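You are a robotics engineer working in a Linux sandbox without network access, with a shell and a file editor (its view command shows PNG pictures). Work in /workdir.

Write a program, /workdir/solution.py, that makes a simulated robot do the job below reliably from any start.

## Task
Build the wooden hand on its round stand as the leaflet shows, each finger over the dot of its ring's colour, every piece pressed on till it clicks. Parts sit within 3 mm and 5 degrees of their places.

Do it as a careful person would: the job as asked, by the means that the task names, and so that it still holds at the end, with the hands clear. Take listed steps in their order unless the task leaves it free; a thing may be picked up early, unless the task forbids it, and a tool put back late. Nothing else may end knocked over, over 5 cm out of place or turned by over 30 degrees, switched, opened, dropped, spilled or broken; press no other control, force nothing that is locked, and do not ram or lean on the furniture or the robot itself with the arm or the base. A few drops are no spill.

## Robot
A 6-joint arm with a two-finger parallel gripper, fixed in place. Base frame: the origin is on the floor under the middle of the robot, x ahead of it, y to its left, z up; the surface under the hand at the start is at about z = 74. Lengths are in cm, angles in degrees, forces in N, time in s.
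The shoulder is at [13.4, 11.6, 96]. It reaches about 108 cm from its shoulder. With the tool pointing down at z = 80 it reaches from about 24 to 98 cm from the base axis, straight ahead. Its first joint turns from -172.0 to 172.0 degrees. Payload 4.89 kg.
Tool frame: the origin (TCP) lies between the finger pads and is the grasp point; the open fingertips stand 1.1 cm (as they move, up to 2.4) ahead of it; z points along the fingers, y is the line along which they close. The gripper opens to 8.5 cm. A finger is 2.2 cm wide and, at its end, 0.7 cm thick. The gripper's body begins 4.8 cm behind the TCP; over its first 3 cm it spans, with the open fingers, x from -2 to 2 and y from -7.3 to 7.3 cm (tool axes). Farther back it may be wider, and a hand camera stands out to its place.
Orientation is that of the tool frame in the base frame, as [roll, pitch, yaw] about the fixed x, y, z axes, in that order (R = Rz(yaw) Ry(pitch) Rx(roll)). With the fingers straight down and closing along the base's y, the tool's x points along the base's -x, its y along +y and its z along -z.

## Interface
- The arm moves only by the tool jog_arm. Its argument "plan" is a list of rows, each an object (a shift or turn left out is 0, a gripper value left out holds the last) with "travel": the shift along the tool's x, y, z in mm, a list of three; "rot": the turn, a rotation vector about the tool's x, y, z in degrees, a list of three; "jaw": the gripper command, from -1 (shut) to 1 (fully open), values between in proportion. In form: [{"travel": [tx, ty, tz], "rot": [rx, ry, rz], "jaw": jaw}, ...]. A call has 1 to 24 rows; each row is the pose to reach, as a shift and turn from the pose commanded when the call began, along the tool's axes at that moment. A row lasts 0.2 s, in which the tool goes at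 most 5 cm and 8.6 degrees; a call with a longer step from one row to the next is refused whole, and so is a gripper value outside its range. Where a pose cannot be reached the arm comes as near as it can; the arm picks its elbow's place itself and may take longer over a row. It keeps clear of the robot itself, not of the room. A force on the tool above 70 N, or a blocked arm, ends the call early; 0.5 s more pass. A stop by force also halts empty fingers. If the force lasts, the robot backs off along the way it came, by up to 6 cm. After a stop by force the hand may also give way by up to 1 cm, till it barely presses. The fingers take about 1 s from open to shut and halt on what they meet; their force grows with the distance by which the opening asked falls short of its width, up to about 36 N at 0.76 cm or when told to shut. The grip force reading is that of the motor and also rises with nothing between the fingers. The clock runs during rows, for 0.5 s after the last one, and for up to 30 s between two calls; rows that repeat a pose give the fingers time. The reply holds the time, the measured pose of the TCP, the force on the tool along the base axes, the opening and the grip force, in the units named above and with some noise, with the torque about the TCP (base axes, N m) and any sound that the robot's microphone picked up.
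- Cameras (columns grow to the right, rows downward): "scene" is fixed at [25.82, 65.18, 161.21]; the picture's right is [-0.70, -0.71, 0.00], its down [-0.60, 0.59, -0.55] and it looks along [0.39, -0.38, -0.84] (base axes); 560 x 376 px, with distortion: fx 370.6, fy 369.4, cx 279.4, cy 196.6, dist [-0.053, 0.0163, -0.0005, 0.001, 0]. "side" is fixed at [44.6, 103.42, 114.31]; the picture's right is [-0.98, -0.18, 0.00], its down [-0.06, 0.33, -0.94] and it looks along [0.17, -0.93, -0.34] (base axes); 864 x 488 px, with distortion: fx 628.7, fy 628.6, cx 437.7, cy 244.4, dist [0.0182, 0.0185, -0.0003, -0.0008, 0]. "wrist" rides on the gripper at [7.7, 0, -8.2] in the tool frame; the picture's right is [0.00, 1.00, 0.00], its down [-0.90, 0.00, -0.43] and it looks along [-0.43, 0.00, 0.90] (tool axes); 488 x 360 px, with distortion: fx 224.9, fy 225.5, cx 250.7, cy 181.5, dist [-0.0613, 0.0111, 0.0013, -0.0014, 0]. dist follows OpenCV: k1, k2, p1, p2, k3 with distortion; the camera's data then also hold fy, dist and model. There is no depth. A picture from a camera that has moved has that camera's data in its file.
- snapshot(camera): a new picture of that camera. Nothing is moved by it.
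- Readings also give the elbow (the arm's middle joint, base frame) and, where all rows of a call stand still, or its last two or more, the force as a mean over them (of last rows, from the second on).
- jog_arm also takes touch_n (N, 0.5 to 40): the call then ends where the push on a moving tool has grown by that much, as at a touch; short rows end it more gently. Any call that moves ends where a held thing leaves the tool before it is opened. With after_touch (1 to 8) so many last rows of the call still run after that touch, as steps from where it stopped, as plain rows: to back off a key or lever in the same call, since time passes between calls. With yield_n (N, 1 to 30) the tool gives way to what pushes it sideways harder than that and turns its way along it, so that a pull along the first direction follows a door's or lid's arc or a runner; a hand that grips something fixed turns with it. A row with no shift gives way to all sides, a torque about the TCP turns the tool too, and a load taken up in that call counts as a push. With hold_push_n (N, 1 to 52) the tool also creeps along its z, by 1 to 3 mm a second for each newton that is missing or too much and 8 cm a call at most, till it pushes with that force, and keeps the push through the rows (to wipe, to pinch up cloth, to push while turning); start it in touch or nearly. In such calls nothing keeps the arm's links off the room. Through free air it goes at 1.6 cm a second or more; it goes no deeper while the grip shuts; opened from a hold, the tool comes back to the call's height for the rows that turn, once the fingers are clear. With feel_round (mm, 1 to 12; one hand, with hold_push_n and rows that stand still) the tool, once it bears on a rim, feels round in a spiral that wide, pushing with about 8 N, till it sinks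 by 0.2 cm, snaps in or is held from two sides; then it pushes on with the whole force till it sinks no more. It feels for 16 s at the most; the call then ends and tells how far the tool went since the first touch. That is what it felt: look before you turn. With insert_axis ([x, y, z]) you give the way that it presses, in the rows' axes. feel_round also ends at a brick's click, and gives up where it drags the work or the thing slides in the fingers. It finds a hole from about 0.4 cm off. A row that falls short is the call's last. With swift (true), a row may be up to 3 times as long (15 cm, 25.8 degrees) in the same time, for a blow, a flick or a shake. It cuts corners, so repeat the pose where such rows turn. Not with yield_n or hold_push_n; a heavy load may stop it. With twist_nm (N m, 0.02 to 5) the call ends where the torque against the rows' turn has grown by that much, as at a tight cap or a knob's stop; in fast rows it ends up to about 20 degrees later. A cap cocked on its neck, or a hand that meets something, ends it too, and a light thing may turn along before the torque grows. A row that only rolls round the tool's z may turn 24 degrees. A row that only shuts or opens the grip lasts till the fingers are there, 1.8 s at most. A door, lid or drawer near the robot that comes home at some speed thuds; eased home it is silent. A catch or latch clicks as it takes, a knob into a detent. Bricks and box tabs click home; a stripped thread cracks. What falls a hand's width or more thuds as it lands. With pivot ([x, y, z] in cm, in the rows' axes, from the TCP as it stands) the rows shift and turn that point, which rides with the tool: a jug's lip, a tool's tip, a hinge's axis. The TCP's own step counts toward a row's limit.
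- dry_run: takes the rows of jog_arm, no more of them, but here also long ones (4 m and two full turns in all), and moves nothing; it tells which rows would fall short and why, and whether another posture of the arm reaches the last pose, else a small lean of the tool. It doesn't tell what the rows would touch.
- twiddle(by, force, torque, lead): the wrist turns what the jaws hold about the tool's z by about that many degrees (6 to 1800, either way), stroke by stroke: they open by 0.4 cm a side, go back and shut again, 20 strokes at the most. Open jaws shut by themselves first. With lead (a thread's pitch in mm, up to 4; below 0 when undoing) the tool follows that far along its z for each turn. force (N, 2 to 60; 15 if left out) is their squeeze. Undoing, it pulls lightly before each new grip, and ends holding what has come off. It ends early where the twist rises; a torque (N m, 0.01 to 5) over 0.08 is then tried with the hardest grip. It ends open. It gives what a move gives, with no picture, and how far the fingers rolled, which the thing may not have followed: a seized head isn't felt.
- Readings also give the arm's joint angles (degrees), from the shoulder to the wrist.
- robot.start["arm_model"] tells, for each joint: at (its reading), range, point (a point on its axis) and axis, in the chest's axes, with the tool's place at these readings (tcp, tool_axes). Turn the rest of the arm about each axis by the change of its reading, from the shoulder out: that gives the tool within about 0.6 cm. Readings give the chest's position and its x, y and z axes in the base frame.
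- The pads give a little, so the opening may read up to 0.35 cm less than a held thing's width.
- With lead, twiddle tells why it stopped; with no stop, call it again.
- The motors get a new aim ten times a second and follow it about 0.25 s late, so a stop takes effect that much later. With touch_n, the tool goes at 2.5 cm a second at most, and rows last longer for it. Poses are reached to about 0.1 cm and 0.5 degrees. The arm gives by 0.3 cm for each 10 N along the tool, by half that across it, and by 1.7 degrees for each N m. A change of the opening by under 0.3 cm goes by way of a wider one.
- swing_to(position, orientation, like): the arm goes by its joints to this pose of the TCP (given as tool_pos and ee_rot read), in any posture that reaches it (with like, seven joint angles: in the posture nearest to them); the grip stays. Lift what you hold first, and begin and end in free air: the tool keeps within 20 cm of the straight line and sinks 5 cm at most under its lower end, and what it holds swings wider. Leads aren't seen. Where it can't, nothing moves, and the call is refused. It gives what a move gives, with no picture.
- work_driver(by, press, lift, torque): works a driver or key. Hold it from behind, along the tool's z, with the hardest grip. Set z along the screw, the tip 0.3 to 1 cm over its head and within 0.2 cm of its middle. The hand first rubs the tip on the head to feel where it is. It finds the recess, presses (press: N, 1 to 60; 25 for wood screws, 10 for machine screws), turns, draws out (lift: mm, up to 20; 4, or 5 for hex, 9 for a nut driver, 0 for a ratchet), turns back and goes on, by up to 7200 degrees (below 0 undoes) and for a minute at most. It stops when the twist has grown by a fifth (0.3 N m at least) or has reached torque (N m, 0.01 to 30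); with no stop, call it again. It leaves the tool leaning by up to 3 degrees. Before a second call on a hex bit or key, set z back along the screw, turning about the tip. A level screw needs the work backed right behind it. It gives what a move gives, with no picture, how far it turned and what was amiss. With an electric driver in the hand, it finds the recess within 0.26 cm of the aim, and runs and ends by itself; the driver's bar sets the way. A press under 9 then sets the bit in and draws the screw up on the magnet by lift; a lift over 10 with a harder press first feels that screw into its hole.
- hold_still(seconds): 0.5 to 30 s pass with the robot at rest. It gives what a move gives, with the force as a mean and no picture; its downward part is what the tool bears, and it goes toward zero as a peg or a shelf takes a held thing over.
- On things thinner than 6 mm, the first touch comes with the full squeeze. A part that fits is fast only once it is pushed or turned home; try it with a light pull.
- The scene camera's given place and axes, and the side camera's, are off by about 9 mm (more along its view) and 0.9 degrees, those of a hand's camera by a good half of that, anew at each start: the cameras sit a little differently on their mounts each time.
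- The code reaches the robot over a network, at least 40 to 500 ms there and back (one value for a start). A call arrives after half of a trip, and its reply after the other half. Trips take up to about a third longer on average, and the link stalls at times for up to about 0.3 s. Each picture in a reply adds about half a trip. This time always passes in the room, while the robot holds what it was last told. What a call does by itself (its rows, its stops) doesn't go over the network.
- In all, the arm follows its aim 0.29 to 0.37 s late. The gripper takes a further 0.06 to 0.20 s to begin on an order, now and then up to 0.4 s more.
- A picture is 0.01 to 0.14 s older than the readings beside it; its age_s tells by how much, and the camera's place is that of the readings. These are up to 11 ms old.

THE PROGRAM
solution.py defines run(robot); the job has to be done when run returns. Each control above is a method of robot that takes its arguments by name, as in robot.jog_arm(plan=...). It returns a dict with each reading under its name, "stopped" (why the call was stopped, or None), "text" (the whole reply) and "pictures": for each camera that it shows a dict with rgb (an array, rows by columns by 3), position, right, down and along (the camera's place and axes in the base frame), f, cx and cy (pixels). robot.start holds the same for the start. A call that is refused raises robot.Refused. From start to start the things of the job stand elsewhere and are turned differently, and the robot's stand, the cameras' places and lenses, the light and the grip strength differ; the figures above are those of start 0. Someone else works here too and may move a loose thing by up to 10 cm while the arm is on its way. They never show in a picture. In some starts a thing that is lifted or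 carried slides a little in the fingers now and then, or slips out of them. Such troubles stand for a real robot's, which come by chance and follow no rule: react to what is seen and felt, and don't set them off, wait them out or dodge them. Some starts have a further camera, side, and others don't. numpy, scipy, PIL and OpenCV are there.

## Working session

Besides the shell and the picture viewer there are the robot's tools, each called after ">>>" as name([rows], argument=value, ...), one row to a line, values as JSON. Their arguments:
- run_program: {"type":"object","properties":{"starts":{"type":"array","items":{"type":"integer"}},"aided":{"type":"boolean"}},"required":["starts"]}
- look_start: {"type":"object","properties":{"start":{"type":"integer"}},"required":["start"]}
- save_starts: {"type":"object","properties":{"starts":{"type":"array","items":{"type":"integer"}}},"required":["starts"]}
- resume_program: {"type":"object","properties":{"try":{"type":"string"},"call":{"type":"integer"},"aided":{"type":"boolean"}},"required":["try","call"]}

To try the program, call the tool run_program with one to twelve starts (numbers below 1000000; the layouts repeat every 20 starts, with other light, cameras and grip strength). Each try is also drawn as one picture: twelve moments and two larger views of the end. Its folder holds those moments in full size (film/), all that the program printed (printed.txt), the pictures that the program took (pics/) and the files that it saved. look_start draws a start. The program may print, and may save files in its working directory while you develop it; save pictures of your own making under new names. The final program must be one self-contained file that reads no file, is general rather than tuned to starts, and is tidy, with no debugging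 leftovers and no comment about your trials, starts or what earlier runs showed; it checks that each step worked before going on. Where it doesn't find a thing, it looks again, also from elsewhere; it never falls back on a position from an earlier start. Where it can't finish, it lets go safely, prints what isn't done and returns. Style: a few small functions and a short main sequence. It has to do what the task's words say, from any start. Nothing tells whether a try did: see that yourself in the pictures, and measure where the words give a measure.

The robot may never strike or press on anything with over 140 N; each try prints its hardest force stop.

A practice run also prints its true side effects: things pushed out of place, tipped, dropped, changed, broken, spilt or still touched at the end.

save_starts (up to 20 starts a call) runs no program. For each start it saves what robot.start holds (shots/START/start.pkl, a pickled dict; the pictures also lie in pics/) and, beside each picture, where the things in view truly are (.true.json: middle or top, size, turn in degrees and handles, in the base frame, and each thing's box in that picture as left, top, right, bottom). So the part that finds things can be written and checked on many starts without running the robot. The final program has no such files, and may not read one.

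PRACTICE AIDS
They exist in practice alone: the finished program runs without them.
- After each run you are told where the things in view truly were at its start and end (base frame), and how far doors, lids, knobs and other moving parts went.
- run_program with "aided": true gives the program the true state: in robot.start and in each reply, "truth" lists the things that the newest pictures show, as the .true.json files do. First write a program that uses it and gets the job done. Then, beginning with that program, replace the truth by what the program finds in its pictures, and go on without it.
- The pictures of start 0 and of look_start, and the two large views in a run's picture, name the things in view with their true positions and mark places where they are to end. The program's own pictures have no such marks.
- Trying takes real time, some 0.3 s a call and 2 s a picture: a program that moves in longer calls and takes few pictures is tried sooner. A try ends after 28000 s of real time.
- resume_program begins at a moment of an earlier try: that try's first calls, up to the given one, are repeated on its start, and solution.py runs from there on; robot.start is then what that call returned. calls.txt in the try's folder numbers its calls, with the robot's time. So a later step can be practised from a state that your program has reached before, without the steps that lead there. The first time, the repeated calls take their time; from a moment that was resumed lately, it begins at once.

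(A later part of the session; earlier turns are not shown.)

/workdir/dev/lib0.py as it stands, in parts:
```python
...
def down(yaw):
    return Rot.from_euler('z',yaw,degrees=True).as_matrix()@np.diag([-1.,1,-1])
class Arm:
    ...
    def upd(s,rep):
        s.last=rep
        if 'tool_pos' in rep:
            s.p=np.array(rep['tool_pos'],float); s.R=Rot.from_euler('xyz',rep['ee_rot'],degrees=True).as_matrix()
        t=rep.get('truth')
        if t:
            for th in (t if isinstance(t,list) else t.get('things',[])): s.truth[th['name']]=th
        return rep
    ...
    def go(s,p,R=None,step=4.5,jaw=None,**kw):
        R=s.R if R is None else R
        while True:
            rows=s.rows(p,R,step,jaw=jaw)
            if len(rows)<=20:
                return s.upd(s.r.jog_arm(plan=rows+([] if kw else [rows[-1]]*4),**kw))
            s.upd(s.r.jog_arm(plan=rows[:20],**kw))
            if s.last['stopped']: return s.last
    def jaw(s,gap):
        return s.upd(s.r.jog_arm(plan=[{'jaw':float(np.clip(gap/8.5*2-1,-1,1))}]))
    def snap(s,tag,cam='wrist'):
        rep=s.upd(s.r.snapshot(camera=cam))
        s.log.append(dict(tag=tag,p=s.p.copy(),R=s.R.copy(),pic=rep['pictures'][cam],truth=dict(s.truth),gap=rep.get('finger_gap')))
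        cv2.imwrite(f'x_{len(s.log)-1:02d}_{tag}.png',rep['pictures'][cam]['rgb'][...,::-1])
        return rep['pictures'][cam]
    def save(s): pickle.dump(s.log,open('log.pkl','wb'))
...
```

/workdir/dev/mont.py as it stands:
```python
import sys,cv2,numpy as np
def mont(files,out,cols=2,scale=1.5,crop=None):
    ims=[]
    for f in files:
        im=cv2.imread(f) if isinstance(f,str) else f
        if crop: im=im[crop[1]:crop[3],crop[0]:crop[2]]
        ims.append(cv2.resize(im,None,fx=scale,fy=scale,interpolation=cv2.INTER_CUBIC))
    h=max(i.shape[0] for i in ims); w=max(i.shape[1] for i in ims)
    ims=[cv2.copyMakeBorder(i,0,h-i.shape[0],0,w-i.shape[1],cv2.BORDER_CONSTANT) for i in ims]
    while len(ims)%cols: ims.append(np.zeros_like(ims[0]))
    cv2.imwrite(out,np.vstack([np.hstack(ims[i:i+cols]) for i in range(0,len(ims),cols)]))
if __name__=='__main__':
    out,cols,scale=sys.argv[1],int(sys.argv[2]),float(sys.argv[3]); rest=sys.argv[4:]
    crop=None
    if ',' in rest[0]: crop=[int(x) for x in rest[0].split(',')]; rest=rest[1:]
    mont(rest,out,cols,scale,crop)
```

View /workdir/v/a.png

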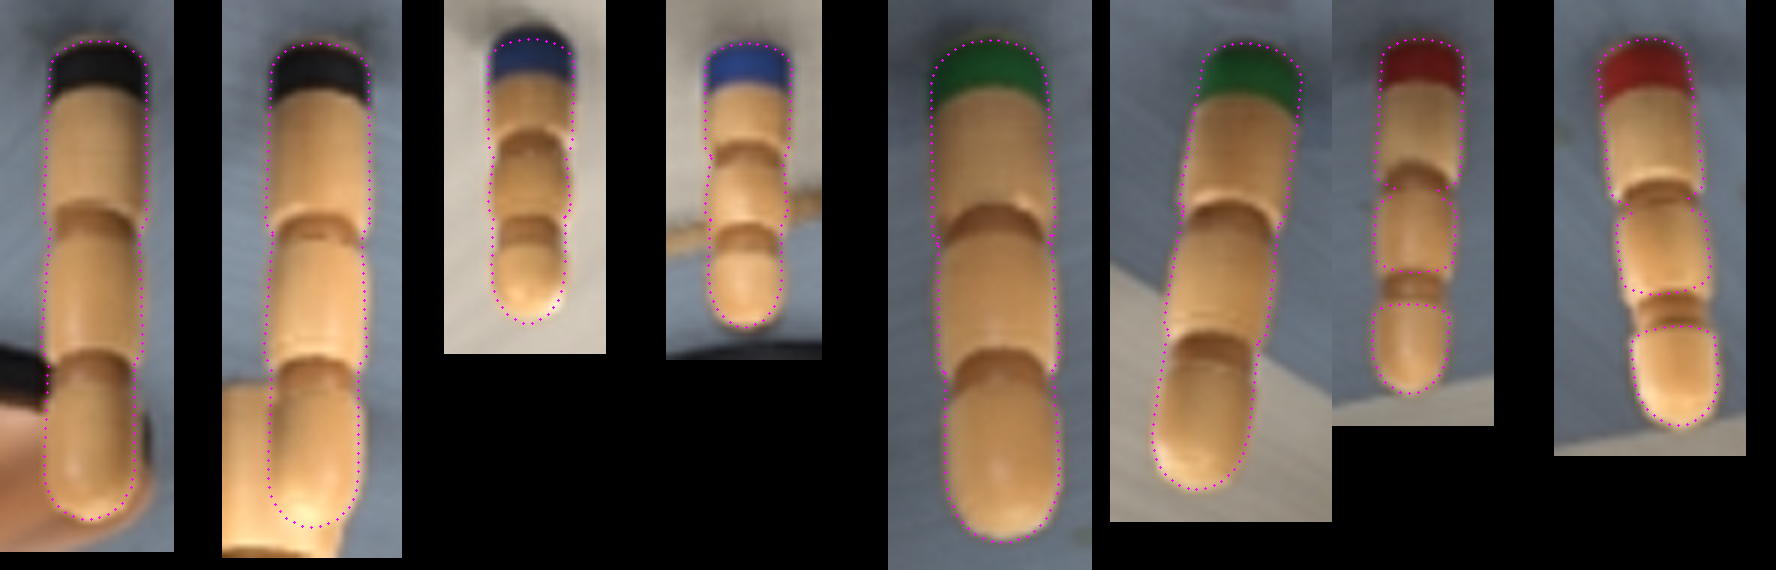

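View /workdir/v/b.png

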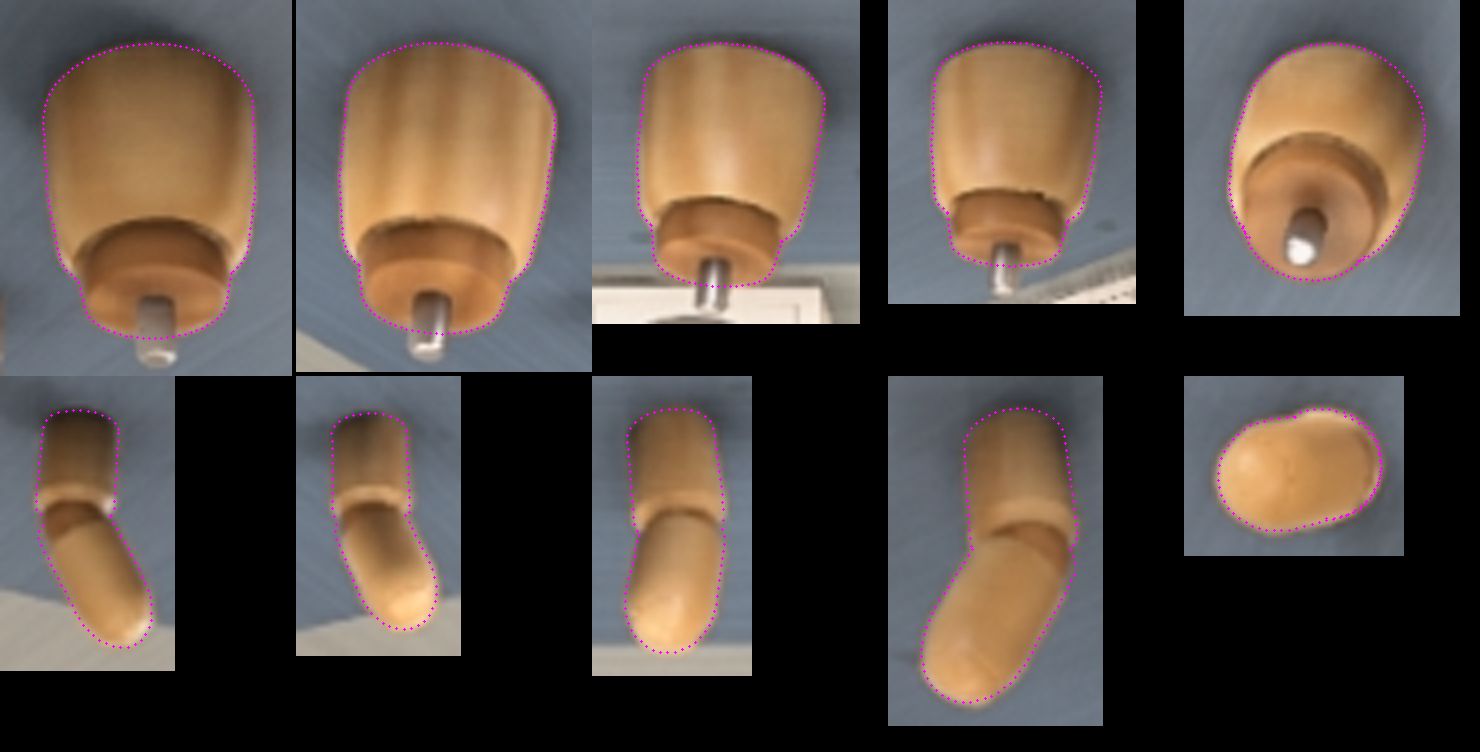

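```bash
cd /workdir; cat >> dev/lib0.py <<'EOF'
def brief(r):
    t=r['text'].split('\n'); keep=[l for l in t if not l.startswith(('joint','elbow','chest','clock','tool_pos','ee_rot','wrist_force','torque','finger_gap','grasp_force'))]
    return f"{r.get('clock')} p{r.get('tool_pos')} r{r.get('ee_rot')} F{r.get('wrist_force')} T{r.get('torque')} g{r.get('finger_gap')} gf{r.get('grasp_force')} {keep or ''} {r['stopped'] or ''}"
def precise(a,p,R=None,n=4,tol=0.03,quiet=True):
    R=a.R if R is None else R
    for k in range(n):
        r=a.go(p,R)
        if not quiet: print('   precise',brief(r))
        if np.linalg.norm(a.p-p)<tol and Rot.from_matrix(a.R.T@R).magnitude()<0.003: break
    return r
OFF=np.array([-0.07,0.05,0.1])
EOF
cat dev/lib0.py > solution.py; cat >> solution.py <<'EOF'
def run(robot):
    a=Arm(robot)
    T={k:np.array(v['centre']) for k,v in a.truth.items()}
    S=np.array([65,36.5,76.6])+OFF
    W=np.array([74.7,57,74.8])+OFF
    a.go(W+[0,0,14],down(0),jaw=0.6)
    precise(a,W+[0,0,6.1],down(0),quiet=False)
    a.snap('pre')
    print('close',brief(a.jaw(0)))
    a.snap('held')
    print('lift',brief(a.go(W+[0,0,16])))
    a.snap('held')
    a.go(S+[0,0,14]); precise(a,S+[0,0,8],down(0),quiet=False)
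    a.snap('over')
    print(a.last['truth'])
    for k in range(16):
        r=a.upd(robot.jog_arm(plan=[{'travel':[0,0,2]}]*3)); print(k,brief(r))
        if r['wrist_force'][2]>35 or r['stopped']: break
    a.snap('on')
    print(a.last['truth'])
    for k in range(10):
        r=a.upd(robot.jog_arm(plan=[{'travel':[0,0,-2]}]*3)); print(k,brief(r))
        if r['wrist_force'][2]<-8 or r['stopped']: break
    print('open',brief(a.jaw(7)))
    a.go(S+[0,0,14]); a.snap('after')
    a.save()
EOF
```

```text
(no output)
```

>>> run_program(starts=[13], aided=true)

```text
start 13: the program ran to its end; ended at 62 s after 46 calls; force stops 0; side effects: none; picture: runs/005_start13/film.png
truly, at the start (base frame, cm): wooden wrist middle [74.7, 57.0, 77.7], turned -99.0 degrees; wooden palm middle [49.4, 22.6, 78.1], turned 32.0 degrees; black-ringed finger middle [61.5, 51.5, 78.5], turned -90.0 degrees; green-ringed finger middle [61.5, 22.5, 78.2], turned -90.0 degrees; red-ringed finger middle [68.0, 15.5, 78.1], turned -90.0 degrees; blue-ringed finger middle [50.2, 44.0, 76.6], turned -105.0 degrees; wooden thumb middle [74.1, 65.8, 77.4], turned 31.0 degrees; round hand stand middle [65.0, 36.5, 76.3], turned -90.0 degrees; wooden hand drawing board middle [70.0, 36.5, 74.9], turned -90.0 degrees
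truly, at the end (base frame, cm): wooden wrist middle [64.9, 36.5, 79.7], turned -99.0 degrees; wooden palm middle [49.4, 22.6, 78.1], turned 32.0 degrees; black-ringed finger middle [61.5, 51.5, 78.5], turned -90.0 degrees; green-ringed finger middle [61.5, 22.5, 78.2], turned -90.0 degrees; red-ringed finger middle [68.0, 15.5, 78.1], turned -90.0 degrees; blue-ringed finger middle [50.2, 44.0, 76.6], turned -105.0 degrees; wooden thumb middle [74.1, 65.8, 77.4], turned 31.0 degrees; round hand stand middle [64.9, 36.5, 76.3], turned -90.0 degrees; wooden hand drawing board middle [70.0, 36.5, 74.9], turned -90.0 degrees; wooden hand leaflet middle [96.8, 36.7, 87.3], turned -91.0 degrees
.6, 1.6, 6.9], 'yaw': -90.0, 'tilt': 0, 'foot_top_z': [74.8, 81.7]}, {'name': 'red-ringed finger', 'centre': [68.0, 15.5, 78.1], 'size': [1.6, 1.6, 6.6], 'yaw': -90.0, 'tilt': 0, 'foot_top_z': [74.8, 81.4]}, {'name': 'blue-ringed finger', 'centre': [50.2, 44.0, 76.6], 'size': [1.6, 1.6, 5.3], 'yaw': -105.0, 'tilt': 0, 'foot_top_z': [74.0, 79.3]}, {'name': 'wooden thumb', 'centre': [74.1, 65.8, 77.4], 'size': [2.7, 1.8, 5.3], 'yaw': 31.0, 'tilt': 0, 'foot_top_z': [74.8, 80.1]}, {'name': 'round hand stand', 'centre': [65.0, 36.5, 76.3], 'size': [11.0, 11.0, 3.0], 'yaw': -90.0, 'tilt': 0, 'foot_top_z': [74.8, 77.8]}, {'name': 'wooden hand drawing board', 'centre': [70.0, 36.5, 74.9], 'size': [80.0, 30.0, 1.9], 'yaw': -90.0, 'tilt': 0, 'foot_top_z': [74.0, 75.9]}, {'name': 'wooden hand leaflet', 'centre': [96.8, 36.7, 87.3], 'size': [42.0, 19.3, 26.5], 'yaw': -91.0, 'tilt': 0, 'foot_top_z': [74.0, 100.5]}]
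0 46.5 p[64.87, 36.55, 82.74] r[179.9, 0.3, -180.0] F[-5.0, -3.2, 23.9] T[-0.07, 0.07, 0.0] g2.92 gf37.6 ['mean force: [-4.67, -1.75, 23.97]'] 
1 47.8 p[64.87, 36.54, 82.74] r[179.9, 0.3, -180.0] F[-2.4, 0.3, 21.1] T[-0.01, 0.03, -0.04] g2.92 gf37.6 ['mean force: [-2.52, -0.48, 21.03]'] 
2 49.1 p[64.87, 36.55, 82.74] r[179.9, 0.4, 180.0] F[0.0, -1.5, 16.0] T[-0.02, -0.02, 0.01] g2.92 gf38.2 ['mean force: [0.19, -1.24, 16.28]'] 
3 50.4 p[64.87, 36.55, 82.74] r[179.9, 0.4, 180.0] F[1.1, -0.8, 11.4] T[0.02, -0.04, -0.01] g2.92 gf38.1 ['mean force: [1.43, -1.12, 12.07]'] 
4 51.6 p[64.87, 36.56, 82.74] r[-180.0, 0.3, -180.0] F[0.1, -2.9, 9.2] T[0.03, -0.08, 0.0] g2.92 gf37.8 ['mean force: [-0.09, -2.63, 8.43]'] 
5 52.9 p[64.87, 36.55, 82.74] r[179.9, 0.3, -180.0] F[4.0, -1.2, 3.4] T[0.06, -0.07, 0.03] g2.92 gf38.2 ['mean force: [3.46, -0.25, 3.67]'] 
6 54.3 p[64.86, 36.55, 82.75] r[179.9, 0.2, -180.0] F[5.0, -0.1, -0.3] T[0.07, -0.13, -0.01] g2.92 gf37.8 ['mean force: [4.47, -0.09, -0.56]'] 
7 55.5 p[64.85, 36.54, 82.75] r[179.8, 0.2, -180.0] F[3.6, 2.2, -5.3] T[0.1, -0.12, -0.01] g2.92 gf37.2 ['mean force: [3.48, 1.56, -4.73]'] 
8 56.8 p[64.8, 36.59, 83.22] r[180.0, 0.0, -180.0] F[-0.2, -1.2, -0.9] T[-0.01, -0.03, -0.01] g2.92 gf37.3 ['mean force: [0.44, -0.26, -0.64]', 'heard: pop'] 
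9 58.1 p[64.8, 36.6, 83.4] r[180.0, 0.0, -180.0] F[0.3, -0.7, -1.5] T[0.01, -0.04, 0.02] g2.92 gf38.0 ['mean force: [0.17, 0.24, -0.21]'] 
open 60.0 p[64.8, 36.59, 83.38] r[180.0, 0.0, -180.0] F[0.4, 0.3, -0.2] T[-0.04, 0.01, -0.05] g7.07 gf0.2 ['mean force: [0.11, 0.12, -0.05]']
```

```bash
cd /workdir; cut -c1-220 runs/005_start13/printed.txt | head -32;  python3 dev/mont.py v/a.png 3 1.1 runs/005_start13/x_*
```

```text
   precise 5.8 p[74.47, 56.98, 80.84] r[-180.0, 0.0, -180.0] F[0.7, -0.2, 0.2] T[0.01, 0.01, 0.03] g6.8 gf0.0 ['mean force: [0.13, 0.08, -0.33]'] 
   precise 7.5 p[74.77, 57.14, 80.96] r[-180.0, 0.0, -180.0] F[-0.6, 0.0, -0.3] T[-0.01, 0.01, -0.02] g6.8 gf0.1 ['mean force: [-0.14, 0.18, -0.14]'] 
   precise 9.2 p[74.55, 57.07, 80.98] r[-180.0, 0.0, -180.0] F[0.2, 0.2, 0.7] T[0.02, -0.02, 0.01] g6.8 gf0.1 ['mean force: [0.0, -0.11, 0.15]'] 
   precise 10.8 p[74.57, 57.07, 81.07] r[-180.0, 0.0, -180.0] F[-0.1, -0.1, -0.6] T[0.02, -0.02, 0.01] g6.8 gf0.0 ['mean force: [0.08, 0.21, -0.01]'] 
close 12.7 p[74.57, 57.07, 81.09] r[-180.0, 0.0, -180.0] F[0.0, -0.3, -0.7] T[-0.02, -0.01, -0.01] g2.88 gf38.3 ['mean force: [0.04, -0.06, 0.13]'] 
lift 14.9 p[74.69, 56.93, 90.93] r[-180.0, 0.0, -180.0] F[0.7, 0.7, -0.5] T[0.03, -0.01, 0.02] g2.88 gf37.7 ['mean force: [-0.57, -0.4, -0.21]'] 
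   precise 19.5 p[65.11, 36.62, 84.91] r[-180.0, 0.0, -180.0] F[0.1, -0.3, -1.1] T[0.01, 0.01, 0.02] g2.88 gf37.6 ['mean force: [0.11, 0.09, -0.78]'] 
   precise 21.2 p[64.86, 36.54, 84.7] r[-180.0, 0.0, -180.0] F[0.6, -0.2, -0.4] T[0.04, 0.0, -0.03] g2.88 gf37.2 ['mean force: [0.0, -0.05, -0.47]'] 
   precise 22.9 p[64.8, 36.62, 84.69] r[-180.0, 0.0, -180.0] F[0.7, -0.1, -0.7] T[-0.01, -0.03, 0.0] g2.88 gf37.5 ['mean force: [-0.06, -0.06, -0.52]'] 
   precise 24.6 p[65.0, 36.56, 84.68] r[-180.0, 0.0, -180.0] F[0.6, -0.2, -0.2] T[0.03, -0.03, 0.03] g2.88 gf38.4 ['mean force: [-0.12, -0.29, -0.44]'] 
[{'name': 'wooden wrist', 'centre': [65.1, 36.6, 81.3], 'size': [4.5, 4.5, 5.9], 'yaw': -99.0, 'tilt': 0, 'foot_top_z': [78.4, 84.3]}, {'name': 'wooden palm', 'centre': [49.4, 22.6, 78.1], 'size': [9.9, 2.4, 8.2], 'yaw':
0 26.0 p[64.87, 36.55, 84.35] r[-180.0, 0.0, -180.0] F[0.1, 1.0, -0.1] T[0.0, -0.01, 0.01] g2.88 gf37.5 ['mean force: [0.04, -0.16, -0.28]'] 
1 27.2 p[64.87, 36.54, 84.14] r[-180.0, 0.0, -180.0] F[0.1, -0.5, -0.5] T[-0.01, 0.02, 0.01] g2.88 gf37.8 ['mean force: [0.19, 0.12, -0.39]'] 
2 28.6 p[64.85, 36.55, 84.02] r[-180.0, 0.0, -180.0] F[-0.7, -1.0, -0.4] T[0.02, -0.01, -0.01] g2.88 gf38.0 ['mean force: [-0.1, 0.33, -0.75]'] 
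3 29.8 p[64.85, 36.54, 83.72] r[-180.0, 0.0, -180.0] F[-0.2, 0.1, -1.3] T[0.03, 0.0, 0.02] g2.88 gf37.9 ['mean force: [0.26, 0.09, -0.18]'] 
4 31.1 p[64.87, 36.55, 83.59] r[-180.0, 0.0, -180.0] F[0.1, -0.3, -0.7] T[0.02, 0.0, 0.01] g2.88 gf38.0 ['mean force: [0.14, 0.07, -0.39]'] 
5 32.4 p[64.86, 36.54, 83.38] r[-180.0, 0.0, -180.0] F[-0.2, 0.0, 0.5] T[0.0, 0.03, 0.03] g2.88 gf38.0 ['mean force: [-0.08, 0.08, -0.73]'] 
6 33.6 p[64.85, 36.54, 83.17] r[-180.0, 0.0, -180.0] F[0.2, -0.2, -0.5] T[-0.02, -0.02, 0.01] g2.88 gf37.3 ['mean force: [0.03, 0.2, -0.47]'] 
7 34.9 p[64.86, 36.55, 83.06] r[-180.0, 0.0, -180.0] F[-0.5, -0.5, -1.0] T[-0.03, -0.03, 0.0] g2.88 gf37.4 ['mean force: [-0.08, 0.02, -0.47]'] 
8 36.2 p[64.84, 36.57, 82.97] r[-179.8, 0.1, 180.0] F[1.0, -1.1, 2.3] T[-0.07, -0.05, 0.01] g2.88 gf37.5 ['mean force: [0.79, -1.53, 2.52]'] 
9 37.5 p[64.86, 36.53, 82.9] r[-179.9, 0.0, 180.0] F[-1.4, -0.3, 6.1] T[-0.07, 0.01, -0.01] g2.88 gf38.1 ['mean force: [-0.78, -0.91, 6.01]', 'heard: snap'] 
10 38.8 p[64.84, 36.53, 82.89] r[-179.9, 0.2, 180.0] F[1.6, 0.1, 8.5] T[-0.05, -0.02, -0.01] g2.88 gf38.2 ['mean force: [2.22, -0.81, 7.83]'] 
11 40.0 p[64.86, 36.53, 82.89] r[-179.9, 0.2, 180.0] F[-3.0, -1.4, 15.3] T[-0.04, 0.01, -0.06] g2.88 gf37.8 ['mean force: [-3.47, -1.57, 15.02]'] 
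12 41.3 p[64.84, 36.53, 82.89] r[180.0, 0.3, 180.0] F[0.3, -0.9, 15.2] T[-0.07, -0.03, -0.01] g2.88 gf37.4 ['mean force: [0.06, -1.33, 16.09]'] 
13 42.6 p[64.84, 36.53, 82.88] r[-180.0, 0.4, 180.0] F[-1.6, -2.1, 19.8] T[-0.07, 0.01, -0.05] g2.88 gf37.3 ['mean force: [-1.0, -1.95, 20.21]'] 
14 43.9 p[64.86, 36.55, 82.77] r[-179.9, 0.4, 180.0] F[-3.8, -3.6, 24.6] T[-0.12, 0.04, -0.01] g2.92 gf37.4 ['mean force: [-3.7, -3.97, 23.86]'] 
15 45.2 p[64.86, 36.54, 82.75] r[179.9, 0.4, 180.0] F[-4.6, -0.8, 27.6] T[-0.11, 0.06, -0.04] g2.92 gf38.7 ['mean force: [-3.92, -1.32, 26.79]'] 
[{'name': 'wooden wrist', 'centre': [65.0, 36.5, 79.6], 'size': [4.5, 4.5, 5.9], 'yaw': -99.0, 'tilt': 0, 'foot_top_z': [76.6, 82.5]}, {'name': 'wooden palm', 'centre': [49.4, 22.6, 78.1], 'size': [9.9, 2.4, 8.2], 'yaw':
0 46.5 p[64.87, 36.55, 82.74] r[179.9, 0.3, -180.0] F[-5.0, -3.2, 23.9] T[-0.07, 0.07, 0.0] g2.92 gf37.6 ['mean force: [-4.67, -1.75, 23.97]'] 
1 47.8 p[64.87, 36.54, 82.74] r[179.9, 0.3, -180.0] F[-2.4, 0.3, 21.1] T[-0.01, 0.03, -0.04] g2.92 gf37.6 ['mean force: [-2.52, -0.48, 21.03]'] 
2 49.1 p[64.87, 36.55, 82.74] r[179.9, 0.4, 180.0] F[0.0, -1.5, 16.0] T[-0.02, -0.02, 0.01] g2.92 gf38.2 ['mean force: [0.19, -1.24, 16.28]'] 
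3 50.4 p[64.87, 36.55, 82.74] r[179.9, 0.4, 180.0] F[1.1, -0.8, 11.4] T[0.02, -0.04, -0.01] g2.92 gf38.1 ['mean force: [1.43, -1.12, 12.07]'] 
```

View /workdir/v/a.png

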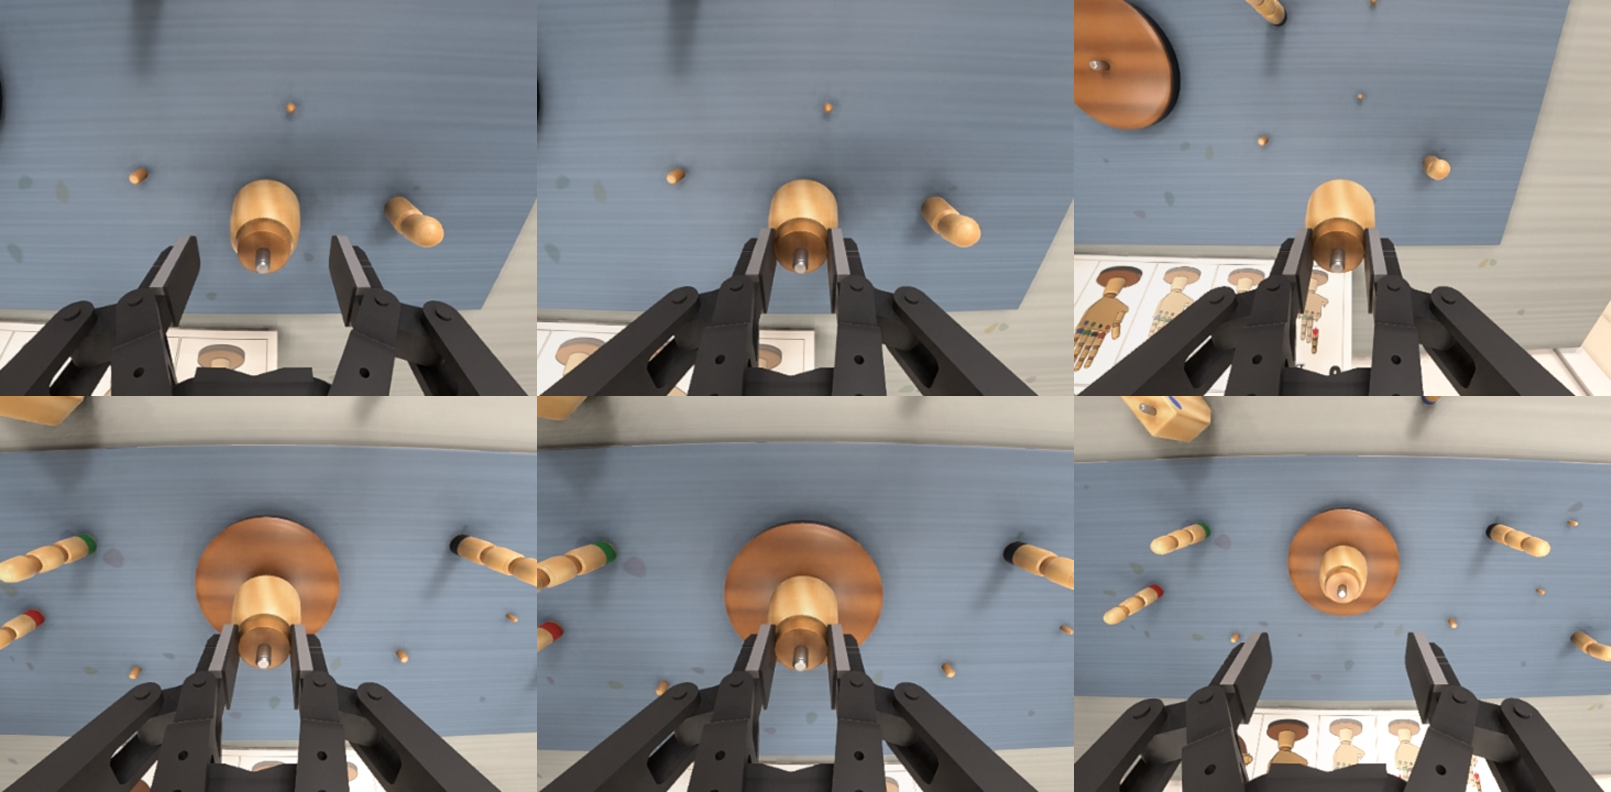

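```bash
cd /workdir; cat dev/lib0.py > solution.py; cat >> solution.py <<'EOF'
def run(robot):
    a=Arm(robot)
    def fine(p,R):
        a.go(p,R)
        for k in range(3):
            e=np.array(p)-a.p
            if np.linalg.norm(e)<0.05: break
            a.upd(robot.jog_arm(plan=[{'travel':(a.R.T@e*6).tolist()}]*2))
    def touch(d,n=3):
        ax=a.R.T@[0,0,-1.]
        return a.upd(robot.jog_arm(plan=[{'travel':(ax*k*2).tolist()} for k in range(1,int(d/0.2)+1)],touch_n=n))
    def job(name,base,R,off,R2,goal,offs,pre):
        a.go([*(base+off)[:2],98],R,jaw=pre/8.5*2-1); a.go(base+off+[0,0,4],R); fine(base+off,R)
        print(name,'close',brief(a.jaw(0)))
        held=a.R.T@(base-a.p)
        a.go(a.p+[0,0,2]); a.go([*a.p[:2],102]); a.snap(name+'_held')
        t=goal-R2@held
        a.go([*t[:2],102],R2)
        for o in offs:
            fine(t+[*o,1.8],R2); p0=a.p-t
            r=touch(2.6); print('  probe',p0.round(2),(a.p-t).round(2),brief(r))
            a.go(a.p*[1,1,0]+[0,0,t[2]+1.8])
        fine(t+[0,0,1.8],R2); a.snap(name+'_over')
        r=touch(2.6); print('  touch',(a.p-t).round(2),brief(r))
        r=a.upd(robot.jog_arm(plan=[{}]*8,hold_push_n=14,insert_axis=(a.R.T@[0,0,-1.]).tolist(),feel_round=3)); print('  push',(a.p-t).round(2),brief(r))
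        a.snap(name+'_on')
        print('  open',brief(a.jaw(pre)))
        a.go(a.p-a.R[:,2]*4); a.go([*a.p[:2],102]); a.snap(name+'_after')
        print('  ',[a.truth[k] for k in a.truth if name in k or 'stand' in k])
    S=np.array([65,36.5,76.6])+OFF
    job('wrist',np.array([74.7,57,74.8])+OFF,down(0),[0,0,6.1],down(0),S,[(0,.2),(0,.35)],5)
    P=S+[0,0,4.7]
    job('palm',np.array([50.31,23.23,74.1]),down(32),[0,0,6.2],down(-90),P,[(.2,0),(.35,0)],5)
    for nm,b,L,x,offs in (('black',(61.5,51.5,74.8),7.5,-.95,[(.1,0),(.2,0),(.3,0),(0,.2)]),('green',(61.5,22.5,74.8),6.9,.95,[]),('red',(68,15.5,74.8),6.6,-2.85,[]),('blue',(50.2,44,74),5.3,2.85,[])):
        job(nm,np.array(b)+OFF,down(-90),[0,0,L-1.0],down(-90),P+[0,-x,7.2],offs,3.5)
    a.save()
EOF
```

```text
(no output)
```

>>> run_program(starts=[13], aided=true)

```text
start 13: the program ran to its end; ended at 351 s after 178 calls; force stops 0; side effects: none; picture: runs/006_start13/film.png
truly, at the start (base frame, cm): wooden wrist middle [74.7, 57.0, 77.7], turned -99.0 degrees; wooden palm middle [49.4, 22.6, 78.1], turned 32.0 degrees; black-ringed finger middle [61.5, 51.5, 78.5], turned -90.0 degrees; green-ringed finger middle [61.5, 22.5, 78.2], turned -90.0 degrees; red-ringed finger middle [68.0, 15.5, 78.1], turned -90.0 degrees; blue-ringed finger middle [50.2, 44.0, 76.6], turned -105.0 degrees; wooden thumb middle [74.1, 65.8, 77.4], turned 31.0 degrees; round hand stand middle [65.0, 36.5, 76.3], turned -90.0 degrees; wooden hand drawing board middle [70.0, 36.5, 74.9], turned -90.0 degrees
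truly, at the end (base frame, cm): wooden wrist middle [65.1, 36.5, 79.6], turned -100.0 degrees; wooden palm middle [39.0, 21.4, 75.2], turned 179.0 degrees; black-ringed finger middle [65.0, 44.7, 76.4], turned 39.0 degrees; green-ringed finger middle [59.0, 24.6, 75.6], turned -114.0 degrees; red-ringed finger middle [52.4, 41.8, 74.8], turned -13.0 degrees; blue-ringed finger middle [65.3, 33.5, 79.2], turned -99.0 degrees; wooden thumb middle [74.1, 65.8, 77.4], turned 31.0 degrees; round hand stand middle [65.1, 36.5, 76.3], turned -90.0 degrees; wooden hand drawing board middle [70.0, 36.5, 74.9], turned -90.0 degrees; wooden hand leaflet middle [96.8, 36.7, 87.3], turned -91.0 degrees
.14, 35.83, 93.54] r[-179.9, 0.1, 89.9] F[-0.1, 0.3, -0.5] T[0.0, 0.0, -0.02] g1.44 gf38.4  
  push [ 0.29 -0.09 -6.33] 258.4 p[65.23, 35.58, 88.16] r[-179.9, -0.1, 91.1] F[-1.3, -1.1, 7.6] T[0.02, 0.04, 0.05] g1.44 gf37.7 ['mean force: [-0.17, -1.03, 6.56]', 'the tool went since the first touch: [0.1, -0.22, -0.29]'] 
  open 260.2 p[65.23, 35.57, 88.17] r[-179.8, -0.1, 91.1] F[-0.7, -0.4, -1.0] T[0.01, 0.0, 0.0] g3.48 gf0.0 ['mean force: [-0.12, 0.2, 0.19]'] 
   [{'name': 'green-ringed finger', 'centre': [59.0, 24.6, 75.6], 'size': [1.6, 1.6, 6.9], 'yaw': -114.0, 'tilt': 93, 'foot_top_z': [74.5, 76.6]}, {'name': 'round hand stand', 'centre': [65.1, 36.5, 76.3], 'size': [11.0, 11.0, 3.0], 'yaw': -90.0, 'tilt': 0, 'foot_top_z': [74.8, 77.8]}]
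red close 275.1 p[67.89, 15.52, 80.5] r[-179.9, 0.1, 89.6] F[-1.1, 0.6, 0.3] T[-0.02, -0.03, 0.0] g1.43 gf37.8 ['mean force: [-0.13, 0.01, 0.03]'] 
  touch [-0.15 -0.19 -0.77] 288.4 p[64.73, 39.17, 93.43] r[179.7, 0.1, 90.1] F[-0.7, 0.6, -0.1] T[0.03, -0.02, 0.02] g1.43 gf37.9  
  push [-0.17 -0.18 -8.74] 301.1 p[64.71, 39.18, 85.46] r[179.7, 0.0, 90.1] F[0.0, 0.1, -0.2] T[0.04, 0.01, -0.02] g1.43 gf37.8 ['mean force: [0.06, 0.66, 0.05]'] 
  open 302.5 p[64.71, 39.18, 85.46] r[179.7, 0.0, 90.1] F[0.1, 0.1, 0.7] T[0.01, 0.01, -0.03] g3.47 gf0.1 ['mean force: [0.1, 0.32, -0.07]'] 
   [{'name': 'red-ringed finger', 'centre': [51.6, 41.9, 74.8], 'size': [1.6, 1.6, 6.6], 'yaw': 180.0, 'tilt': 93, 'foot_top_z': [73.5, 76.0]}, {'name': 'round hand stand', 'centre': [65.1, 36.5, 76.3], 'size': [11.0, 11.0, 3.0], 'yaw': -90.0, 'tilt': 0, 'foot_top_z': [74.8, 77.8]}]
blue close 317.5 p[50.2, 43.98, 78.46] r[179.9, 0.0, 90.0] F[0.1, -0.3, -0.6] T[-0.01, 0.01, 0.06] g1.52 gf37.5 ['mean force: [-0.04, 0.08, 0.1]'] 
  touch [ 0.18  0.02 -0.6 ] 332.7 p[65.19, 33.65, 92.36] r[-179.8, 0.1, 90.0] F[-0.1, 0.3, -0.2] T[0.03, -0.02, -0.01] g1.52 gf37.5  
  push [ 0.25 -0.02 -8.65] 345.4 p[65.26, 33.61, 84.31] r[-179.8, 0.1, 90.0] F[0.8, -0.3, -0.3] T[0.03, -0.03, -0.04] g1.52 gf38.2 ['mean force: [0.11, 0.06, -0.1]'] 
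  open 346.8 p[65.26, 33.61, 84.31] r[-179.8, 0.1, 90.0] F[-0.4, 0.1, 0.1] T[-0.01, 0.03, 0.0] g3.49 gf0.2 ['mean force: [0.03, -0.06, -0.09]'] 
   [{'name': 'blue-ringed finger', 'centre': [65.3, 33.5, 79.2], 'size': [1.6, 1.6, 5.3], 'yaw': -99.0, 'tilt': 0, 'foot_top_z': [76.6, 81.9]}, {'name': 'round hand stand', 'centre': [65.1, 36.5, 76.3], 'size': [11.0, 11.0, 3.0], 'yaw': -90.0, 'tilt': 0, 'foot_top_z': [74.8, 77.8]}]
```

```bash
cd /workdir; sed -e "s/'mean force: [^']*',\?//" -e "s/'size': [^]]*\],//g" runs/006_start13/printed.txt | cut -c1-200 | head -24;  python3 dev/mont.py v/a.png 4 0.8 runs/006_start13/x_0[0-9]* runs/006_start13/x_1[01]*
```

```text
wrist close 11.9 p[74.6, 57.03, 81.1] r[-180.0, 0.0, -180.0] F[0.1, 0.4, 0.1] T[0.0, 0.0, 0.0] g2.87 gf37.1 [] 
  probe [-0.03  0.2   1.89] [0.04 0.2  1.2 ] 25.4 p[64.94, 36.73, 84.1] r[-179.9, -0.1, -179.9] F[0.5, 0.2, 0.4] T[0.03, 0.01, 0.01] g2.87 gf38.0 ["stopped in row 6: the force on the tool changed by a
  probe [-0.06  0.41  1.8 ] [-0.04  0.28  1.19] 33.6 p[64.86, 36.81, 84.09] r[-179.9, -0.1, -179.9] F[0.3, 0.2, 0.4] T[0.0, 0.0, 0.01] g2.87 gf37.8 ["stopped in row 5: the force on the tool changed by
  touch [0.03 0.02 0.01] 43.0 p[64.93, 36.55, 82.91] r[-179.9, -0.2, 179.5] F[-2.9, -2.8, -1.7] T[0.01, 0.03, -0.02] g2.87 gf38.2 ['heard: snap', "stopped in row 10: the force on the tool changed by a
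  push [ 0.01 -0.01 -0.02] 49.3 p[64.91, 36.52, 82.88] r[179.9, 1.0, 179.0] F[-1.4, 0.3, 1.6] T[-0.01, 0.03, 0.07] g2.87 gf37.1 [ 'the tool went since the first touch: [-0.02, -0.03, -0.03]', 'stopped
  open 50.9 p[64.91, 36.52, 82.88] r[179.9, 1.0, 179.0] F[0.1, -0.3, -0.1] T[0.0, 0.01, -0.01] g5.02 gf0.0 [] 
   [{'name': 'wooden wrist', 'centre': [65.0, 36.5, 79.6],  'yaw': -100.0, 'tilt': 0, 'foot_top_z': [76.6, 82.5]}, {'name': 'round hand stand', 'centre': [65.0, 36.5, 76.3],  'yaw': -90.0, 'tilt': 0, 
palm close 66.1 p[50.29, 23.14, 80.4] r[-179.9, -0.3, -147.6] F[0.3, 0.3, 0.0] T[0.03, 0.0, -0.04] g2.4 gf38.0 [] 
  probe [0.15 0.05 1.79] [ 0.12 -0.01 -0.74] 82.6 p[64.97, 36.64, 86.96] r[-179.7, 0.0, 90.4] F[-0.2, 0.2, 0.1] T[0.03, 0.01, 0.02] g0.0 gf28.0  
  probe [ 0.38 -0.04  1.79] [ 0.35  0.04 -0.88] 92.4 p[65.2, 36.69, 86.82] r[179.6, 0.0, 89.9] F[0.1, 0.4, 0.1] T[-0.02, -0.03, -0.02] g0.0 gf27.7  
  touch [-0.01 -0.19 -0.79] 102.4 p[64.84, 36.46, 86.91] r[-179.7, 0.0, 89.9] F[-0.1, -0.4, -0.3] T[0.0, -0.02, -0.01] g0.0 gf27.9  
  push [ 0.12 -0.1  -2.81] 120.9 p[64.97, 36.55, 84.89] r[-179.7, 0.1, 89.9] F[-3.7, -2.2, 5.9] T[-0.04, 0.06, -0.02] g0.0 gf28.0 [ 'the tool went since the first touch: [0.07, 0.04, 0.0]'] 
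  open 123.1 p[64.95, 36.54, 84.9] r[-179.6, 0.0, 89.9] F[-0.2, 0.1, -0.4] T[-0.01, 0.0, -0.02] g4.95 gf0.1 [] 
   [{'name': 'wooden palm', 'centre': [39.0, 21.4, 75.2],  'yaw': 179.0, 'tilt': 90, 'foot_top_z': [74.0, 76.4]}, {'name': 'round hand stand', 'centre': [65.1, 36.5, 76.3],  'yaw': -90.0, 'tilt': 0, '
black close 138.0 p[61.48, 51.59, 81.45] r[-179.9, -0.3, 90.4] F[-0.4, 0.1, 0.0] T[0.02, -0.04, -0.01] g1.43 gf37.9 [] 
  probe [ 0.21 -0.02  1.84] [ 0.03  0.09 -0.76] 153.0 p[65.0, 37.66, 94.39] r[179.9, -0.1, 90.0] F[-0.3, 0.4, 0.5] T[0.01, -0.02, -0.01] g1.43 gf37.8  
  probe [ 0.24 -0.01  1.94] [ 0.31 -0.09 -0.72] 163.0 p[65.28, 37.48, 94.43] r[179.9, -0.1, 90.0] F[-0.6, -0.4, 0.0] T[0.0, -0.02, -0.03] g1.43 gf37.2  
  probe [ 0.21 -0.    1.81] [ 0.1   0.01 -0.76] 172.8 p[65.07, 37.58, 94.39] r[-179.8, 0.3, 90.0] F[-0.1, 0.0, 0.3] T[0.02, 0.04, 0.03] g1.43 gf38.1  
  probe [0.01 0.22 1.8 ] [-0.05  0.17 -0.56] 179.5 p[64.92, 37.74, 94.59] r[179.9, -0.1, 90.0] F[-0.5, 0.6, 0.1] T[0.0, -0.01, -0.01] g1.43 gf38.1  
  touch [ 0.14 -0.07 -0.91] 189.4 p[65.11, 37.5, 94.24] r[179.9, -0.1, 90.0] F[0.9, 0.2, -0.9] T[0.01, 0.02, -0.02] g1.43 gf37.7  
  push [ 0.14 -0.25 -6.25] 209.8 p[65.11, 37.32, 88.9] r[179.7, -0.4, 91.5] F[-0.9, 2.3, 8.4] T[0.1, 0.06, -0.01] g1.46 gf37.8 [ 'the tool went since the first touch: [0.03, -0.24, -0.23]'] 
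  open 211.7 p[65.14, 37.3, 88.91] r[179.9, -0.5, 91.5] F[0.2, 0.3, 0.0] T[0.01, -0.01, 0.02] g3.5 gf0.1 [] 
   [{'name': 'black-ringed finger', 'centre': [65.0, 42.8, 76.8],  'yaw': 66.0, 'tilt': 116, 'foot_top_z': [74.3, 79.3]}, {'name': 'round hand stand', 'centre': [65.1, 36.5, 76.3],  'yaw': -90.0, 'til
green close 226.3 p[61.43, 22.62, 80.79] r[179.9, 0.0, 90.0] F[0.0, -0.1, -0.1] T[-0.02, 0.04, 0.01] g1.44 gf38.0 [] 
```

View /workdir/v/a.png

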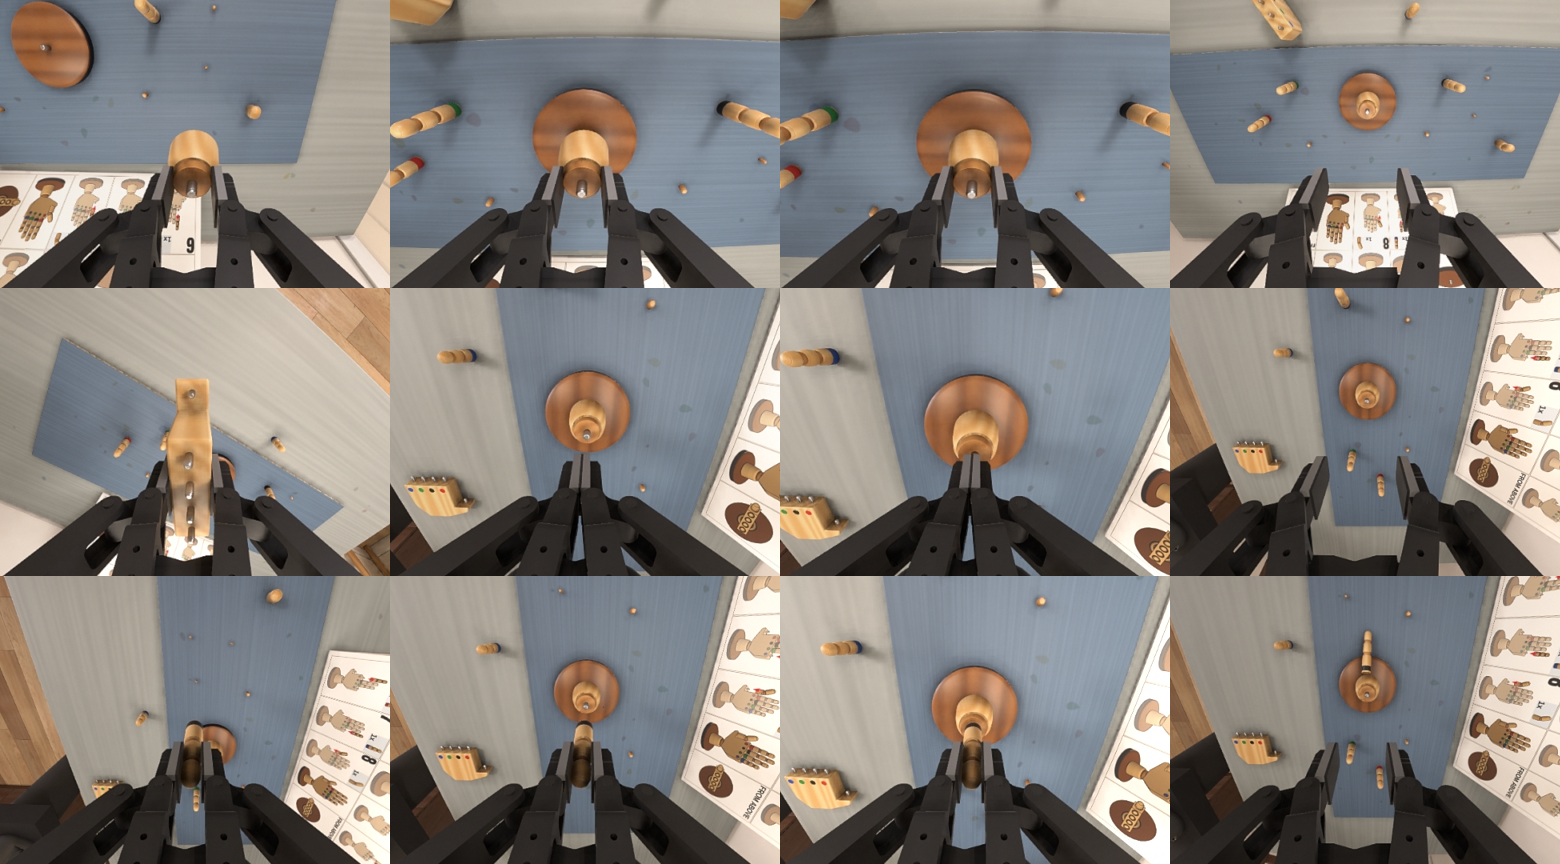

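```bash
cd /workdir; cat dev/lib0.py > solution.py; cat >> solution.py <<'EOF'
def run(robot):
    a=Arm(robot)
    a.go([62,36,95],down(-90))
    p0=None; cmd=np.zeros(3)
    for k in range(3):
        r=a.upd(robot.hold_still(seconds=0.5)); print('still',r['tool_pos'],r['ee_rot'])
    p0=a.p.copy()
    def step(d,n=1,rows=1):
        nonlocal cmd
        for k in range(n):
            cmd=cmd+d
            t=down(-90).T@np.array(d)*10
            r=a.upd(robot.jog_arm(plan=[{'travel':(t*(j+1)/rows).tolist()} for j in range(rows)])); e1=a.p-p0-cmd
            r=a.upd(robot.hold_still(seconds=0.8)); print(d,rows,e1.round(2),(a.p-p0-cmd).round(2),r['ee_rot'])
    step([0,0,-1],2); step([.05,0,0],5); step([-.05,0,0],6); step([0,.05,0],5); step([0,-.05,0],5); step([0,0,-.3],3); step([0,0,.3],2);step([0,0,-.3],2)
    step([4,0,0]);step([-4,0,0]);step([4,0,0],1,6);step([-4,0,0],1,6);step([0,4,0],1,6);step([0,-4,0],1,6);step([0,0,3],1,6);step([0,0,-3],1,6)
    print(robot.dry_run(plan=[{'travel':[0,-600,100]}]))
    print(robot.dry_run(plan=[{'travel':[0,600,100]}]))
    print(robot.dry_run(plan=[{'rot':[0,0,170]}]))
    print(a.last.keys())
EOF
```

```text
(no output)
```

>>> run_program(starts=[2])

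```text
start 2: the program ran to its end; ended at 100 s after 83 calls; force stops 0; side effects: none; picture: runs/007_start2/film.png
truly, at the start (base frame, cm): wooden wrist middle [79.4, 35.6, 77.7], turned -73.0 degrees; wooden palm middle [51.0, 25.5, 78.1], turned 68.0 degrees; black-ringed finger middle [61.5, 51.5, 78.5], turned -90.0 degrees; green-ringed finger middle [61.5, 22.5, 78.2], turned -90.0 degrees; red-ringed finger middle [68.0, 15.5, 78.1], turned -90.0 degrees; blue-ringed finger middle [70.7, 47.8, 77.4], turned -126.0 degrees; wooden thumb middle [73.6, 35.0, 77.4], turned 176.0 degrees; round hand stand middle [65.0, 36.5, 76.3], turned -90.0 degrees; wooden hand drawing board middle [70.0, 36.5, 74.9], turned -90.0 degrees
truly, at the end (base frame, cm): wooden wrist middle [79.4, 35.6, 77.7], turned -73.0 degrees; wooden palm middle [51.0, 25.5, 78.1], turned 68.0 degrees; black-ringed finger middle [61.5, 51.5, 78.5], turned -90.0 degrees; green-ringed finger middle [61.5, 22.5, 78.2], turned -90.0 degrees; red-ringed finger middle [68.0, 15.5, 78.1], turned -90.0 degrees; blue-ringed finger middle [70.7, 47.8, 77.4], turned -126.0 degrees; wooden thumb middle [73.6, 35.0, 77.4], turned 176.0 degrees; round hand stand middle [65.0, 36.5, 76.3], turned -90.0 degrees; wooden hand drawing board middle [70.0, 36.5, 74.9], turned -90.0 degrees; wooden hand leaflet middle [97.3, 37.0, 87.3], turned -89.0 degrees
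.18 0.04] [179.8, -0.1, 90.0]
[0, -0.05, 0] 1 [0.01 0.23 0.04] [0.01 0.23 0.04] [179.8, -0.1, 90.0]
[0, -0.05, 0] 1 [0.03 0.18 0.05] [0.03 0.18 0.05] [179.8, -0.1, 90.0]
[0, -0.05, 0] 1 [-0.08  0.19  0.02] [-0.08  0.19  0.03] [179.8, -0.1, 90.0]
[0, -0.05, 0] 1 [-0.08  0.24  0.03] [-0.08  0.24  0.03] [179.8, -0.1, 90.0]
[0, -0.05, 0] 1 [-0.08  0.29  0.03] [-0.08  0.29  0.03] [179.8, -0.1, 90.0]
[0, 0, -0.3] 1 [-0.04  0.2   0.02] [-0.05  0.2   0.01] [179.8, -0.1, 90.0]
[0, 0, -0.3] 1 [-0.02  0.18  0.01] [-0.03  0.17  0.  ] [179.8, -0.1, 90.0]
[0, 0, -0.3] 1 [-0.05  0.19  0.  ] [-0.05  0.19  0.01] [179.8, -0.1, 90.0]
[0, 0, 0.3] 1 [-0.01  0.09  0.01] [-0.01  0.1   0.01] [179.8, -0.1, 90.0]
[0, 0, 0.3] 1 [-0.02  0.09  0.01] [-0.01  0.1   0.02] [179.8, -0.1, 90.0]
[0, 0, -0.3] 1 [0.01 0.09 0.12] [0.   0.09 0.11] [179.8, -0.1, 90.0]
[0, 0, -0.3] 1 [0.06 0.11 0.06] [0.06 0.11 0.06] [179.8, -0.1, 90.0]
[4, 0, 0] 1 [-0.12  0.09 -0.16] [-0.1   0.12 -0.14] [180.0, 0.0, 90.0]
[-4, 0, 0] 1 [-0.09  0.1   0.06] [-0.09  0.11  0.04] [-180.0, 0.0, 90.0]
[4, 0, 0] 6 [-0.03  0.2  -0.06] [-0.02  0.19 -0.04] [-180.0, 0.0, 90.0]
[-4, 0, 0] 6 [0.08 0.14 0.09] [0.08 0.14 0.07] [-180.0, 0.0, 90.0]
[0, 4, 0] 6 [0.05 0.27 0.05] [0.04 0.28 0.05] [-180.0, 0.0, 90.0]
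[0, -4, 0] 6 [0.   0.2  0.05] [-0.02  0.21  0.03] [-180.0, 0.0, 90.0]
[0, 0, 3] 6 [-0.01  0.12 -0.02] [ 0.    0.12 -0.04] [-180.0, 0.0, 90.0]
[0, 0, -3] 6 [0.03 0.03 0.08] [0.02 0.05 0.07] [-180.0, 0.0, 90.0]
{'stopped': None, 'text': 'every row is in reach', 'every row is in reach': '', 'pictures': {}}
{'stopped': None, 'text': 'would fall short: row 1 (row 1: joint 3 at its end (1 is at the shoulder); short by 32.3 cm and 0.0 degrees; no clear posture reaches the last pose from here)', 'would fall short': 'row 1 (row 1: joint 3 at its end (1 is at the shoulder); short by 32.3 cm and 0.0 degrees; no clear posture reaches the last pose from here)', 'pictures': {}}
{'stopped': None, 'text': 'would fall short: row 1 (row 1: joint 6 at its end (1 is at the shoulder); short by 0.2 cm and 106.0 degrees; another posture of the arm reaches the last pose)', 'would fall short': 'row 1 (row 1: joint 6 at its end (1 is at the shoulder); short by 0.2 cm and 106.0 degrees; another posture of the arm reaches the last pose)', 'pictures': {}}
dict_keys(['stopped', 'text', 'clock', 'tool_pos', 'ee_rot', 'wrist_force', 'mean force', 'torque', 'finger_gap', 'grasp_force', 'joint angles', 'elbow', 'chest position', 'chest axes', 'pictures'])
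```

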